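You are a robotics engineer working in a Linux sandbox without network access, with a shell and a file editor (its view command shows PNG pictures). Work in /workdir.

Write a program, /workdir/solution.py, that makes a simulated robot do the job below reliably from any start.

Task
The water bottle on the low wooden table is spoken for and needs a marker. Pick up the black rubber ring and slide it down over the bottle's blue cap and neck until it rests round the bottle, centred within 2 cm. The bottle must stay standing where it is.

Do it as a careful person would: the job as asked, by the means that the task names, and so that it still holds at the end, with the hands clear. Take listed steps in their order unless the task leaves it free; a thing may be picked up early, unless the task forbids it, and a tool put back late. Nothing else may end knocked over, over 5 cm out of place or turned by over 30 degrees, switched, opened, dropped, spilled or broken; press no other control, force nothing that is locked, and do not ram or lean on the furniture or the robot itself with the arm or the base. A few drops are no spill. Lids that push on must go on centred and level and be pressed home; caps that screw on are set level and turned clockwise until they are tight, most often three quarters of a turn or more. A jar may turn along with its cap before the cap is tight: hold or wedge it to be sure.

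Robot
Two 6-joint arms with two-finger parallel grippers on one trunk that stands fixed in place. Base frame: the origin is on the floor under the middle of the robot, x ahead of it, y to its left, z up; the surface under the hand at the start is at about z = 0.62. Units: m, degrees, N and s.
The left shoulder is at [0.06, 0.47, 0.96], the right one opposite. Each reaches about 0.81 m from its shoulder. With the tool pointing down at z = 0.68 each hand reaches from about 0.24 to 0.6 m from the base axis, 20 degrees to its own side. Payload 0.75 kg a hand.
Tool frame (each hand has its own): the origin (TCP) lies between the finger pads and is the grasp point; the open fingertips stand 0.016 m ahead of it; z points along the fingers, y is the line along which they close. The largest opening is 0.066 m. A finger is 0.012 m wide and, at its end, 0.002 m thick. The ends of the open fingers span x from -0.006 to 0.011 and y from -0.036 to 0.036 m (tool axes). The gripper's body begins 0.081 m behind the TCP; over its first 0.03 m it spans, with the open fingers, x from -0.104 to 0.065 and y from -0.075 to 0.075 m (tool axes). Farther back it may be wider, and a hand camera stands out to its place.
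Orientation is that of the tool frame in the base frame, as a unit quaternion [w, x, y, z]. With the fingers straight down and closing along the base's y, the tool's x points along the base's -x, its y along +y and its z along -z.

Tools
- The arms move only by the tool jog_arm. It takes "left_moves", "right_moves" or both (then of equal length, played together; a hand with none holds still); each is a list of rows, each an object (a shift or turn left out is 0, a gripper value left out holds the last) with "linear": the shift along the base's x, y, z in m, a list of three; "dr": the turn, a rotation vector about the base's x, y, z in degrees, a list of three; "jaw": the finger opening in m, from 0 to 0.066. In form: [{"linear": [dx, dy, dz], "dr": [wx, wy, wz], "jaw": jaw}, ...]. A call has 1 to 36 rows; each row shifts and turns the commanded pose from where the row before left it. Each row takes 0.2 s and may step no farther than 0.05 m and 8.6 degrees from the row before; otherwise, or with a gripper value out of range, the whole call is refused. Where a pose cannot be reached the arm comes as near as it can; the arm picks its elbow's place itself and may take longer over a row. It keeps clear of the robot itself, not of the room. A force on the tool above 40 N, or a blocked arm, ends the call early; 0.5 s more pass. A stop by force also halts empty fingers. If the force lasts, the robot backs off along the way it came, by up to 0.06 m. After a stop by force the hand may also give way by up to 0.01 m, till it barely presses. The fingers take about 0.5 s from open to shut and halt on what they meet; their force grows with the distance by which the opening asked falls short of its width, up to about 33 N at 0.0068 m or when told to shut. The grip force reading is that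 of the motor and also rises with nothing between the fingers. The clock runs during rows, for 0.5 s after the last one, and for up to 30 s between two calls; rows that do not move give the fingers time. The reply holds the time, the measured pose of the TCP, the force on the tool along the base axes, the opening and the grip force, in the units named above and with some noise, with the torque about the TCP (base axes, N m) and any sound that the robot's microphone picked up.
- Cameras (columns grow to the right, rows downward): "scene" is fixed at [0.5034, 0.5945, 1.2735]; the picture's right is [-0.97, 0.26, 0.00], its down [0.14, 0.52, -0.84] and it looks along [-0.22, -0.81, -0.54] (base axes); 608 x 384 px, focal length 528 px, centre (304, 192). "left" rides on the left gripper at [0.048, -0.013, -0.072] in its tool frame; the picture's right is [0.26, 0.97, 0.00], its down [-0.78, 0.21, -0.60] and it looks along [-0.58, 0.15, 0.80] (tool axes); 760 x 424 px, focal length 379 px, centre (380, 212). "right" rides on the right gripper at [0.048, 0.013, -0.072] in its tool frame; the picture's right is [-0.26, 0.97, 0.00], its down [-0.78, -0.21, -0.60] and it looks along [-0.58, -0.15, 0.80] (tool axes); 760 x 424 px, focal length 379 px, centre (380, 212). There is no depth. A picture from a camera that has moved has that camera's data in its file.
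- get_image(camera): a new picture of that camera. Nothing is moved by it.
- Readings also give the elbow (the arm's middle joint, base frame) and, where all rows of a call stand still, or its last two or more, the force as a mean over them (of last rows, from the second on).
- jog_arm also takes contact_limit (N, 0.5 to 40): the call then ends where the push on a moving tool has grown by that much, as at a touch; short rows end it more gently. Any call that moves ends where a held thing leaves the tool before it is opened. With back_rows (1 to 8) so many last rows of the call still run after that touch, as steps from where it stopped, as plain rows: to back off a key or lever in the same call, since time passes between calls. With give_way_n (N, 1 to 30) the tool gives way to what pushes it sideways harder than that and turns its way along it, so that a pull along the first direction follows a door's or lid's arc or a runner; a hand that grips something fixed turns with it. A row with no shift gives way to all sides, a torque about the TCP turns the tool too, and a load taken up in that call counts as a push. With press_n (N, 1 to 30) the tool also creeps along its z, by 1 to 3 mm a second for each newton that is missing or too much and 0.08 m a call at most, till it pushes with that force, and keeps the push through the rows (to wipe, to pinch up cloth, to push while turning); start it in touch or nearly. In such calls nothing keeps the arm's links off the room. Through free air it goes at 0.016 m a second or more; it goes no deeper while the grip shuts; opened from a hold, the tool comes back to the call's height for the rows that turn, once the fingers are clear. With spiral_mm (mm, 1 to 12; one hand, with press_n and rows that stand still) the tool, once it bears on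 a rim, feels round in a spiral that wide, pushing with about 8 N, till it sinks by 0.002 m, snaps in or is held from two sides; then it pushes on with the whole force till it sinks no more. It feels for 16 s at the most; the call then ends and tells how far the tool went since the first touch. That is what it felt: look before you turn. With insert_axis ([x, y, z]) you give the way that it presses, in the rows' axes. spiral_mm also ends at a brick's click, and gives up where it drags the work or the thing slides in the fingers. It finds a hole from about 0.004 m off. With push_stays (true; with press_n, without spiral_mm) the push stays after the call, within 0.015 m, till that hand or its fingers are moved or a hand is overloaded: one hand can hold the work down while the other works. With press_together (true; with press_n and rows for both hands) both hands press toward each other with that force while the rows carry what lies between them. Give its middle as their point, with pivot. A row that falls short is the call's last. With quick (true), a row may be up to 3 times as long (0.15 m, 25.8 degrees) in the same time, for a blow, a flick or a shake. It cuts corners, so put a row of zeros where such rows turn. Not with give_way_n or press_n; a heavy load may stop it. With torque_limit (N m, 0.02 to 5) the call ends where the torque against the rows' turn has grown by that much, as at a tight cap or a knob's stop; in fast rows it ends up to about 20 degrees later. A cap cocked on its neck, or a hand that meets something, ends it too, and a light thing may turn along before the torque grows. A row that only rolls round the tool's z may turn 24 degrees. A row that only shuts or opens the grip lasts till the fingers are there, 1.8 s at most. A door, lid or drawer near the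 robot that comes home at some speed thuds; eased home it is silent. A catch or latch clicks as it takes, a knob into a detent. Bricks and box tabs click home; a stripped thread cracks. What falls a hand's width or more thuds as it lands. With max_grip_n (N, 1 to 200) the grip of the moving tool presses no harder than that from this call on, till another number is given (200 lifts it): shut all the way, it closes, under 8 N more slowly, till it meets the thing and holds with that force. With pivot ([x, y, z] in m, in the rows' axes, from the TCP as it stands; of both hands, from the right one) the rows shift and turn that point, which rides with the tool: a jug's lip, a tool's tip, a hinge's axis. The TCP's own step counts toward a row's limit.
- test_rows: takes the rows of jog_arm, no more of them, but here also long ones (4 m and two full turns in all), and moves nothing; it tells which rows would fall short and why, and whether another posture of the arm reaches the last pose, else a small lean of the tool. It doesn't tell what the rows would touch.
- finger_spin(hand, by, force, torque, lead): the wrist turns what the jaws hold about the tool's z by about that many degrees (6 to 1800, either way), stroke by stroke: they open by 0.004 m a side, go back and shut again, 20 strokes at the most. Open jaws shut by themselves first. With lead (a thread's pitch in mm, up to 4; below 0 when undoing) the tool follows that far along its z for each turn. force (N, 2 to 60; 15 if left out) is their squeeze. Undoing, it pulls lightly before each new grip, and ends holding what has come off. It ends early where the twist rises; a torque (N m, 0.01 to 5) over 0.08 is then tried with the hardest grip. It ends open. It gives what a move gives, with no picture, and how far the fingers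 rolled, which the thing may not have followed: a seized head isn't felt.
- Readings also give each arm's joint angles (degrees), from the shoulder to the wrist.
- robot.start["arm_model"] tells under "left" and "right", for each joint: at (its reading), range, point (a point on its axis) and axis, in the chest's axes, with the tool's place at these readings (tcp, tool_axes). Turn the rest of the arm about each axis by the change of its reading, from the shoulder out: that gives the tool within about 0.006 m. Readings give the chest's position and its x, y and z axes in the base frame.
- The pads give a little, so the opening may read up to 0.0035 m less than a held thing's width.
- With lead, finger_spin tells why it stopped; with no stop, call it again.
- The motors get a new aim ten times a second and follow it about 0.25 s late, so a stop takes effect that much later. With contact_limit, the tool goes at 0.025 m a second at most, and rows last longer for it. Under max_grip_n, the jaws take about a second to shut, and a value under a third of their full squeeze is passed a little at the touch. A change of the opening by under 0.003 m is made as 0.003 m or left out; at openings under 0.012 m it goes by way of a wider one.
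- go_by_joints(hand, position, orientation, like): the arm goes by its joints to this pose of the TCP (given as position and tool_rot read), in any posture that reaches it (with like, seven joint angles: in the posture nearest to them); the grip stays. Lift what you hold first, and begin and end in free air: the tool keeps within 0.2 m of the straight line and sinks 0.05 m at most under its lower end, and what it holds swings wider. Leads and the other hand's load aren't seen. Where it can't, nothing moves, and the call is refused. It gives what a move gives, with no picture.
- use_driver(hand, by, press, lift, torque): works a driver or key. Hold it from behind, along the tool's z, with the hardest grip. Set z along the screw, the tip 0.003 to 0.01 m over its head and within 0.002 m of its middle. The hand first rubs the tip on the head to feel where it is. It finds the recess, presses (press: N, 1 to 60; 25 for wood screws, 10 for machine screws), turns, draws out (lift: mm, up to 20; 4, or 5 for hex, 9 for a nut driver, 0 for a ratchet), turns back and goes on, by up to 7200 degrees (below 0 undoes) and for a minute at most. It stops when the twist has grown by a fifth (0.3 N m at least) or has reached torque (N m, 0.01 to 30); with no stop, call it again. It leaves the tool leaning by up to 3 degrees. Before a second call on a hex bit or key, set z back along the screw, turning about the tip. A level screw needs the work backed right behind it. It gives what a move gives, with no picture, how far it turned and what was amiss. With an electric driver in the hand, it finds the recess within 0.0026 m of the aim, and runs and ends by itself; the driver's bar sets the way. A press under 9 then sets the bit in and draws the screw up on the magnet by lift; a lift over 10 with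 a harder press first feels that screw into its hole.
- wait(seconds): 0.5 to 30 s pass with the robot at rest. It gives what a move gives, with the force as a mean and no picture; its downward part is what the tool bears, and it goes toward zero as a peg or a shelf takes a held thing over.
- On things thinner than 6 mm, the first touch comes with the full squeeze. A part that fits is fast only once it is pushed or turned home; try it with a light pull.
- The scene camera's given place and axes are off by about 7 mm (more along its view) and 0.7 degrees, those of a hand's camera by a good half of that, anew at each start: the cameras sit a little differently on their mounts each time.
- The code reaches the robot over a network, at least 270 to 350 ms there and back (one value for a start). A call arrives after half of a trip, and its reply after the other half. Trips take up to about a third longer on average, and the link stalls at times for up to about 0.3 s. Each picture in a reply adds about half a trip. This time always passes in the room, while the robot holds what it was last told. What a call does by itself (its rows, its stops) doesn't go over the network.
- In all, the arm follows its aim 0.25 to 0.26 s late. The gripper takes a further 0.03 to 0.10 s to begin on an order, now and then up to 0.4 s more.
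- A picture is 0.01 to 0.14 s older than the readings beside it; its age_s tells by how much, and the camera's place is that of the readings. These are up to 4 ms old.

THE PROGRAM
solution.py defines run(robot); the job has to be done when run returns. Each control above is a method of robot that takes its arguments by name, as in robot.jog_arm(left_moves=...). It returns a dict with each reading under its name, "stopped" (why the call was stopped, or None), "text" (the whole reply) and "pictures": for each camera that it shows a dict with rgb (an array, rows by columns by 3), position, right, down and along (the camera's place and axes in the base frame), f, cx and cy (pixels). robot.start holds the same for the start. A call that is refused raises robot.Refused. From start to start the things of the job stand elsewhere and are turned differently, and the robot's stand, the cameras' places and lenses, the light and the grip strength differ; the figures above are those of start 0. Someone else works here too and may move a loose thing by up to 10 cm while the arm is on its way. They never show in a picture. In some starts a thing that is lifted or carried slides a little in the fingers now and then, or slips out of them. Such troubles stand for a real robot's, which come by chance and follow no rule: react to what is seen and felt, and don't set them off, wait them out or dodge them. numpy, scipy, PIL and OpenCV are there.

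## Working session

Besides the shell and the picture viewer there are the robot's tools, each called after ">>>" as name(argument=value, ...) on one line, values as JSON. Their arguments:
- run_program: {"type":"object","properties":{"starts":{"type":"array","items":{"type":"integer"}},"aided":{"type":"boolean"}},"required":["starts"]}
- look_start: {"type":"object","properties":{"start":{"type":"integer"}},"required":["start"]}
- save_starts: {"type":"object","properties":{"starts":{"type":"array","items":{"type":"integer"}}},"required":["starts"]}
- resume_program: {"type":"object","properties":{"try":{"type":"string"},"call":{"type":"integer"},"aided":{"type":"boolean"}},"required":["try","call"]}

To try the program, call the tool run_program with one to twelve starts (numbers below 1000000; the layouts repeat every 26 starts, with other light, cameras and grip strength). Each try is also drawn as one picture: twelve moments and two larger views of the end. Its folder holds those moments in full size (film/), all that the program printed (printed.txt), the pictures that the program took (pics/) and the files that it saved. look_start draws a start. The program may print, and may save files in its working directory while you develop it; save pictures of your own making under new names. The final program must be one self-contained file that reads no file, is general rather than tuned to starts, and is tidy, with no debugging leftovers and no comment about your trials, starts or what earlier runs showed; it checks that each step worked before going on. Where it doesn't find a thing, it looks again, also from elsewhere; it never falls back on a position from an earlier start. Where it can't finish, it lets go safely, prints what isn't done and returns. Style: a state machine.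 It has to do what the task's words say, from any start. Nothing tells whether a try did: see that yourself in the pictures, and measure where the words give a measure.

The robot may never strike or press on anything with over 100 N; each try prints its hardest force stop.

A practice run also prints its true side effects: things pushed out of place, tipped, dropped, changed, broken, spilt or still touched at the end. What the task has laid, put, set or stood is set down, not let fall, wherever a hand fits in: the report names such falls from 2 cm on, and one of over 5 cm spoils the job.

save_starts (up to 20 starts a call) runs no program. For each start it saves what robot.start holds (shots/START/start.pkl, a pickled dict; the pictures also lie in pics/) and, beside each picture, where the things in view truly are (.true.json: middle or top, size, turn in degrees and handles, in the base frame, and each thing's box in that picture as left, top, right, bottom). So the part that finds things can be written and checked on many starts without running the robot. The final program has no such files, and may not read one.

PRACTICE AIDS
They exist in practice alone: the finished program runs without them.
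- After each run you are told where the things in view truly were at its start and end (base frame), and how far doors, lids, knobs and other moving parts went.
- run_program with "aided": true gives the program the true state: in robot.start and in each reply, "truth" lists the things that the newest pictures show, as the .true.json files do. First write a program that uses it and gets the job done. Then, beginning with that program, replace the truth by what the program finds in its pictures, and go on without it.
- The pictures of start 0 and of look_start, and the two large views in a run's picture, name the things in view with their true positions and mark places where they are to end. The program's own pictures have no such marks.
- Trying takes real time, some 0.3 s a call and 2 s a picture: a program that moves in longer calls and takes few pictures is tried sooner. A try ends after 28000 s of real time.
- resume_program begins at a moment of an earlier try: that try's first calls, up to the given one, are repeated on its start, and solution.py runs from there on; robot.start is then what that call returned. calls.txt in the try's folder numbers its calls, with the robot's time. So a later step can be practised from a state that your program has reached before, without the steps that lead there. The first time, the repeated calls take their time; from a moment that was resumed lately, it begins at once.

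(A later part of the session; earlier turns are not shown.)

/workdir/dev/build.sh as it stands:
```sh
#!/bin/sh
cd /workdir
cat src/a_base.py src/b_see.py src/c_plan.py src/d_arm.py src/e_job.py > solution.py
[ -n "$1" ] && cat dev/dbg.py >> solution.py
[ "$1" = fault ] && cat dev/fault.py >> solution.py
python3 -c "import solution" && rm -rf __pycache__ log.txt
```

View /workdir/runs/138_start3017/film.png

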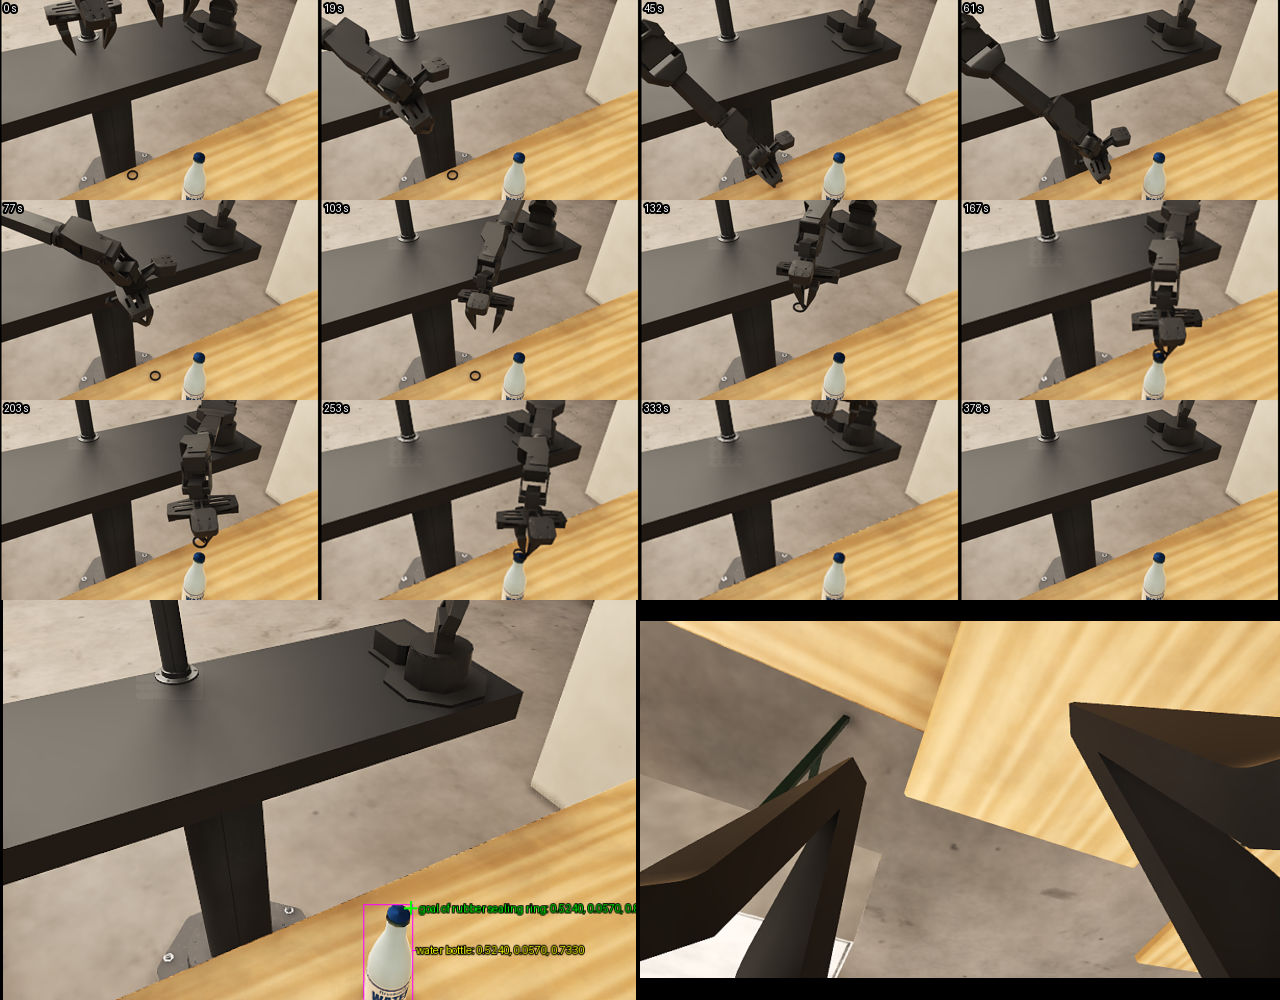

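```bash
cd /workdir && cat runs/138_start3017/printed.txt; ls -la runs/138_start3017 runs/138_start3021 runs/138_start3016; cat dev/wl.sh dev/lg.sh dev/cs.py; sh dev/build.sh dev && echo ok
```

```text
Setback: the cap is not where it was.
Setback: the left arm was stopped: stopped in row 2 (left hand): the held thing left the tool; the commanded pose is now the measured one.
Setback: the ring is not in the fingers.
Setback: the ring is not on the cap.
The ring is nowhere to be seen on the table.
Not done: the ring is not on the bottle.
runs/138_start3016:
total 1252
drwxr-xr-x   2 agent agent    4096 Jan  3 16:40 .
drwxr-xr-x 365 agent agent   16384 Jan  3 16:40 ..
-rw-r--r--   1 agent agent    5152 Jan  1  1970 calls.txt
-rw-r--r--   1 agent agent 1182064 Jan  1  1970 film.png
-rw-r--r--   1 agent agent     151 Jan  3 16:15 printed.txt
-rw-r--r--   1 agent agent   65305 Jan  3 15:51 solution.py

runs/138_start3017:
total 1332
drwxr-xr-x   2 agent agent    4096 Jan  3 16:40 .
drwxr-xr-x 365 agent agent   16384 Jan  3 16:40 ..
-rw-r--r--   1 agent agent    4450 Jan  1  1970 calls.txt
-rw-r--r--   1 agent agent 1263917 Jan  1  1970 film.png
-rw-r--r--   1 agent agent     341 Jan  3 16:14 printed.txt
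-rw-r--r--   1 agent agent   65305 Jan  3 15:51 solution.py

runs/138_start3021:
total 1340
drwxr-xr-x   2 agent agent    4096 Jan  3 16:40 .
drwxr-xr-x 365 agent agent   16384 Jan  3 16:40 ..
-rw-r--r--   1 agent agent    5842 Jan  1  1970 calls.txt
-rw-r--r--   1 agent agent 1273448 Jan  1  1970 film.png
-rw-r--r--   1 agent agent     347 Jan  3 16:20 printed.txt
-rw-r--r--   1 agent agent   65305 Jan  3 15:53 solution.py
grep -E "^==|^   (ring|CAP|cap|jaw|hand|RELEASE|sighted)" runs/$1_start$2/log.txt | sed -n '/== grip/,$p' | grep -v "^== \(centre\|seat\|lift\|lower\|carry\|sight\)" | sed -E 's/^   (ring|CAP|cap) (#[0-9]+) \[[^]]*\] base/\1 \2/; s/ bot\[.*\] t/ b/; s/  +/ /g; s/ t=[0-9.]+//; s/sh .* q/q/' | cut -c1-140
#!/bin/sh
# lg.sh run from-pattern lines
grep -v "^      sag" /workdir/runs/$1/log.txt | grep -m${4:-1} -A ${3:-30} "$2" | sed -e 's/\[ */[/g; s/  */ /g; s/ bot\[.*//' | cut -c1-${W:-170}
import sys,re,glob,pickle,numpy as np
R=[]
for r in sys.argv[1:]:
  for f in sorted(glob.glob(f'runs/{r}_*/state_*.pkl')):
    d=pickle.load(open(f,'rb')); run=f.split('/')[1]; st=None; E=[];F=[]
    for l in open(f'runs/{run}/log.txt'):
        if l.startswith('=='): st=l.split()[1]
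        m=re.search(r'mv .* err \[(.*?)\].* F (\[.*?\])',l)
        if m and st=='centre': E.append(np.array(m[1].split(),float)); F.append(np.linalg.norm(eval(m[2])))
    E=np.array(E); q=d['_arm']['q']
    R.append((q[2],f"{run[:3]}_{run[9:]} L{int(run[9:])%26} {d['_arm']['side'][0]} bend {q[2]:.0f} pitch {q[4]:.0f} n {len(E)} xy {np.sqrt((E[:,:2]**2).sum(1).mean()):.1f} z {E[:,2].std():.1f} F {max(F):.0f}"))
print('\n'.join(r for _,r in sorted(R)))
ok
```

```bash
cd /workdir && grep -c "development wrapper" solution.py; python3 -c "import solution" && echo imports; rm -rf __pycache__ log.txt
```

```text
1
imports
```

>>> run_program(starts=[3017,3016,3021,3015], aided=true)

```text
start 3017: the program ran to its end; ended at 360 s after 237 calls; force stops 0; side effects: none; picture: runs/139_start3017/film.png
truly, at the start (base frame, m): rubber sealing ring middle [0.355, -0.058, 0.623], turned 73.0 degrees; water bottle middle [0.524, 0.057, 0.733], turned 72.0 degrees
truly, at the end (base frame, m): rubber sealing ring middle [0.523, 0.057, 0.849], turned 68.0 degrees; water bottle middle [0.524, 0.057, 0.733], turned 72.0 degrees
   RELEASE miss [-0.19 -0.12  3.48] checks 5 protr -0.1 op 0.0043 # 229
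   SEATED skew 3 [ 0.38 -0.16 -0.11] q 0.75  ring[0.523, 0.057, 0.849] t3 bot[0.524, 0.057] t0

start 3016: the program ran to its end; ended at 101 s after 57 calls; force stops 0; side effects: none; picture: runs/139_start3016/film.png
truly, at the start (base frame, m): rubber sealing ring middle [0.362, 0.0, 0.623], turned 124.0 degrees; water bottle middle [0.513, 0.015, 0.733], turned -29.0 degrees; copper washer middle [0.4, -0.187, 0.622], turned 45.0 degrees
truly, at the end (base frame, m): rubber sealing ring middle [0.511, 0.015, 0.849], turned 121.0 degrees; water bottle middle [0.513, 0.015, 0.733], turned -29.0 degrees
   RELEASE miss [-0.22  0.19  2.92] checks 1 protr 1.7 op 0.0058 # 50
   SEATED skew 13 [ 1.26 -0.57  1.02] q 0.81  ring[0.511, 0.015, 0.849] t12 bot[0.513, 0.015] t0

start 3021: the program ran to its end; ended at 249 s after 151 calls; force stops 0; side effects: none; picture: runs/139_start3021/film.png
truly, at the start (base frame, m): rubber sealing ring middle [0.381, -0.137, 0.623], turned -128.0 degrees; water bottle middle [0.462, 0.117, 0.733], turned 171.0 degrees; copper washer middle [0.516, -0.25, 0.622], turned 90.0 degrees
truly, at the end (base frame, m): rubber sealing ring middle [0.461, 0.121, 0.847], turned -167.0 degrees; water bottle middle [0.462, 0.117, 0.733], turned 171.0 degrees; napkin middle [0.399, 0.85, 0.622], its own corners [[0.529, 0.79, 0.621], [0.527, 0.796, 0.622], [0.521, 0.791, 0.623], [0.518, 0.787, 0.624]], 26% lying open
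   RELEASE miss [0.27 0.04 2.26] checks 1 protr 0.8 op 0.0053 # 144
   SEATED skew 27 [2.71 2.34 2.94] q 0.74  ring[0.461, 0.121, 0.847] t27 bot[0.462, 0.117] t0

start 3015: the program ran to its end; ended at 387 s after 228 calls; force stops 0; side effects: none; picture: runs/139_start3015/film.png
truly, at the start (base frame, m): rubber sealing ring middle [0.569, -0.138, 0.623], turned 132.0 degrees; water bottle middle [0.301, 0.151, 0.733], turned 45.0 degrees
truly, at the end (base frame, m): rubber sealing ring middle [0.296, 0.153, 0.849], turned -103.0 degrees; water bottle middle [0.295, 0.153, 0.733], turned 43.0 degrees; napkin middle [0.399, 0.95, 0.622], its own corners [[0.529, 0.89, 0.621], [0.527, 0.896, 0.622], [0.521, 0.891, 0.623], [0.518, 0.887, 0.624]], 26% lying open
Setback: the cap is not where it was.
Setback: the cap is not where it was.
Setback: the cap is not where it was.
Setback: the cap is not where it was.
Setback: the cap is not where it was.
Setback: the cap is not where it was.
Setback: the cap is not where it was.
Setback: the right arm was stopped: stopped in row 14 (right hand): the held thing left the tool; the commanded pose is now the measured one.
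Setback: the ring is not in the fingers.
   RELEASE miss [0.3  0.06 3.3 ] checks 3 protr 1.5 op 0.0051 # 221
   SEATED skew 6 [-0.42  0.45  0.47] q 0.76  ring[0.296, 0.153, 0.849] t174 bot[0.295, 0.153] t0
```

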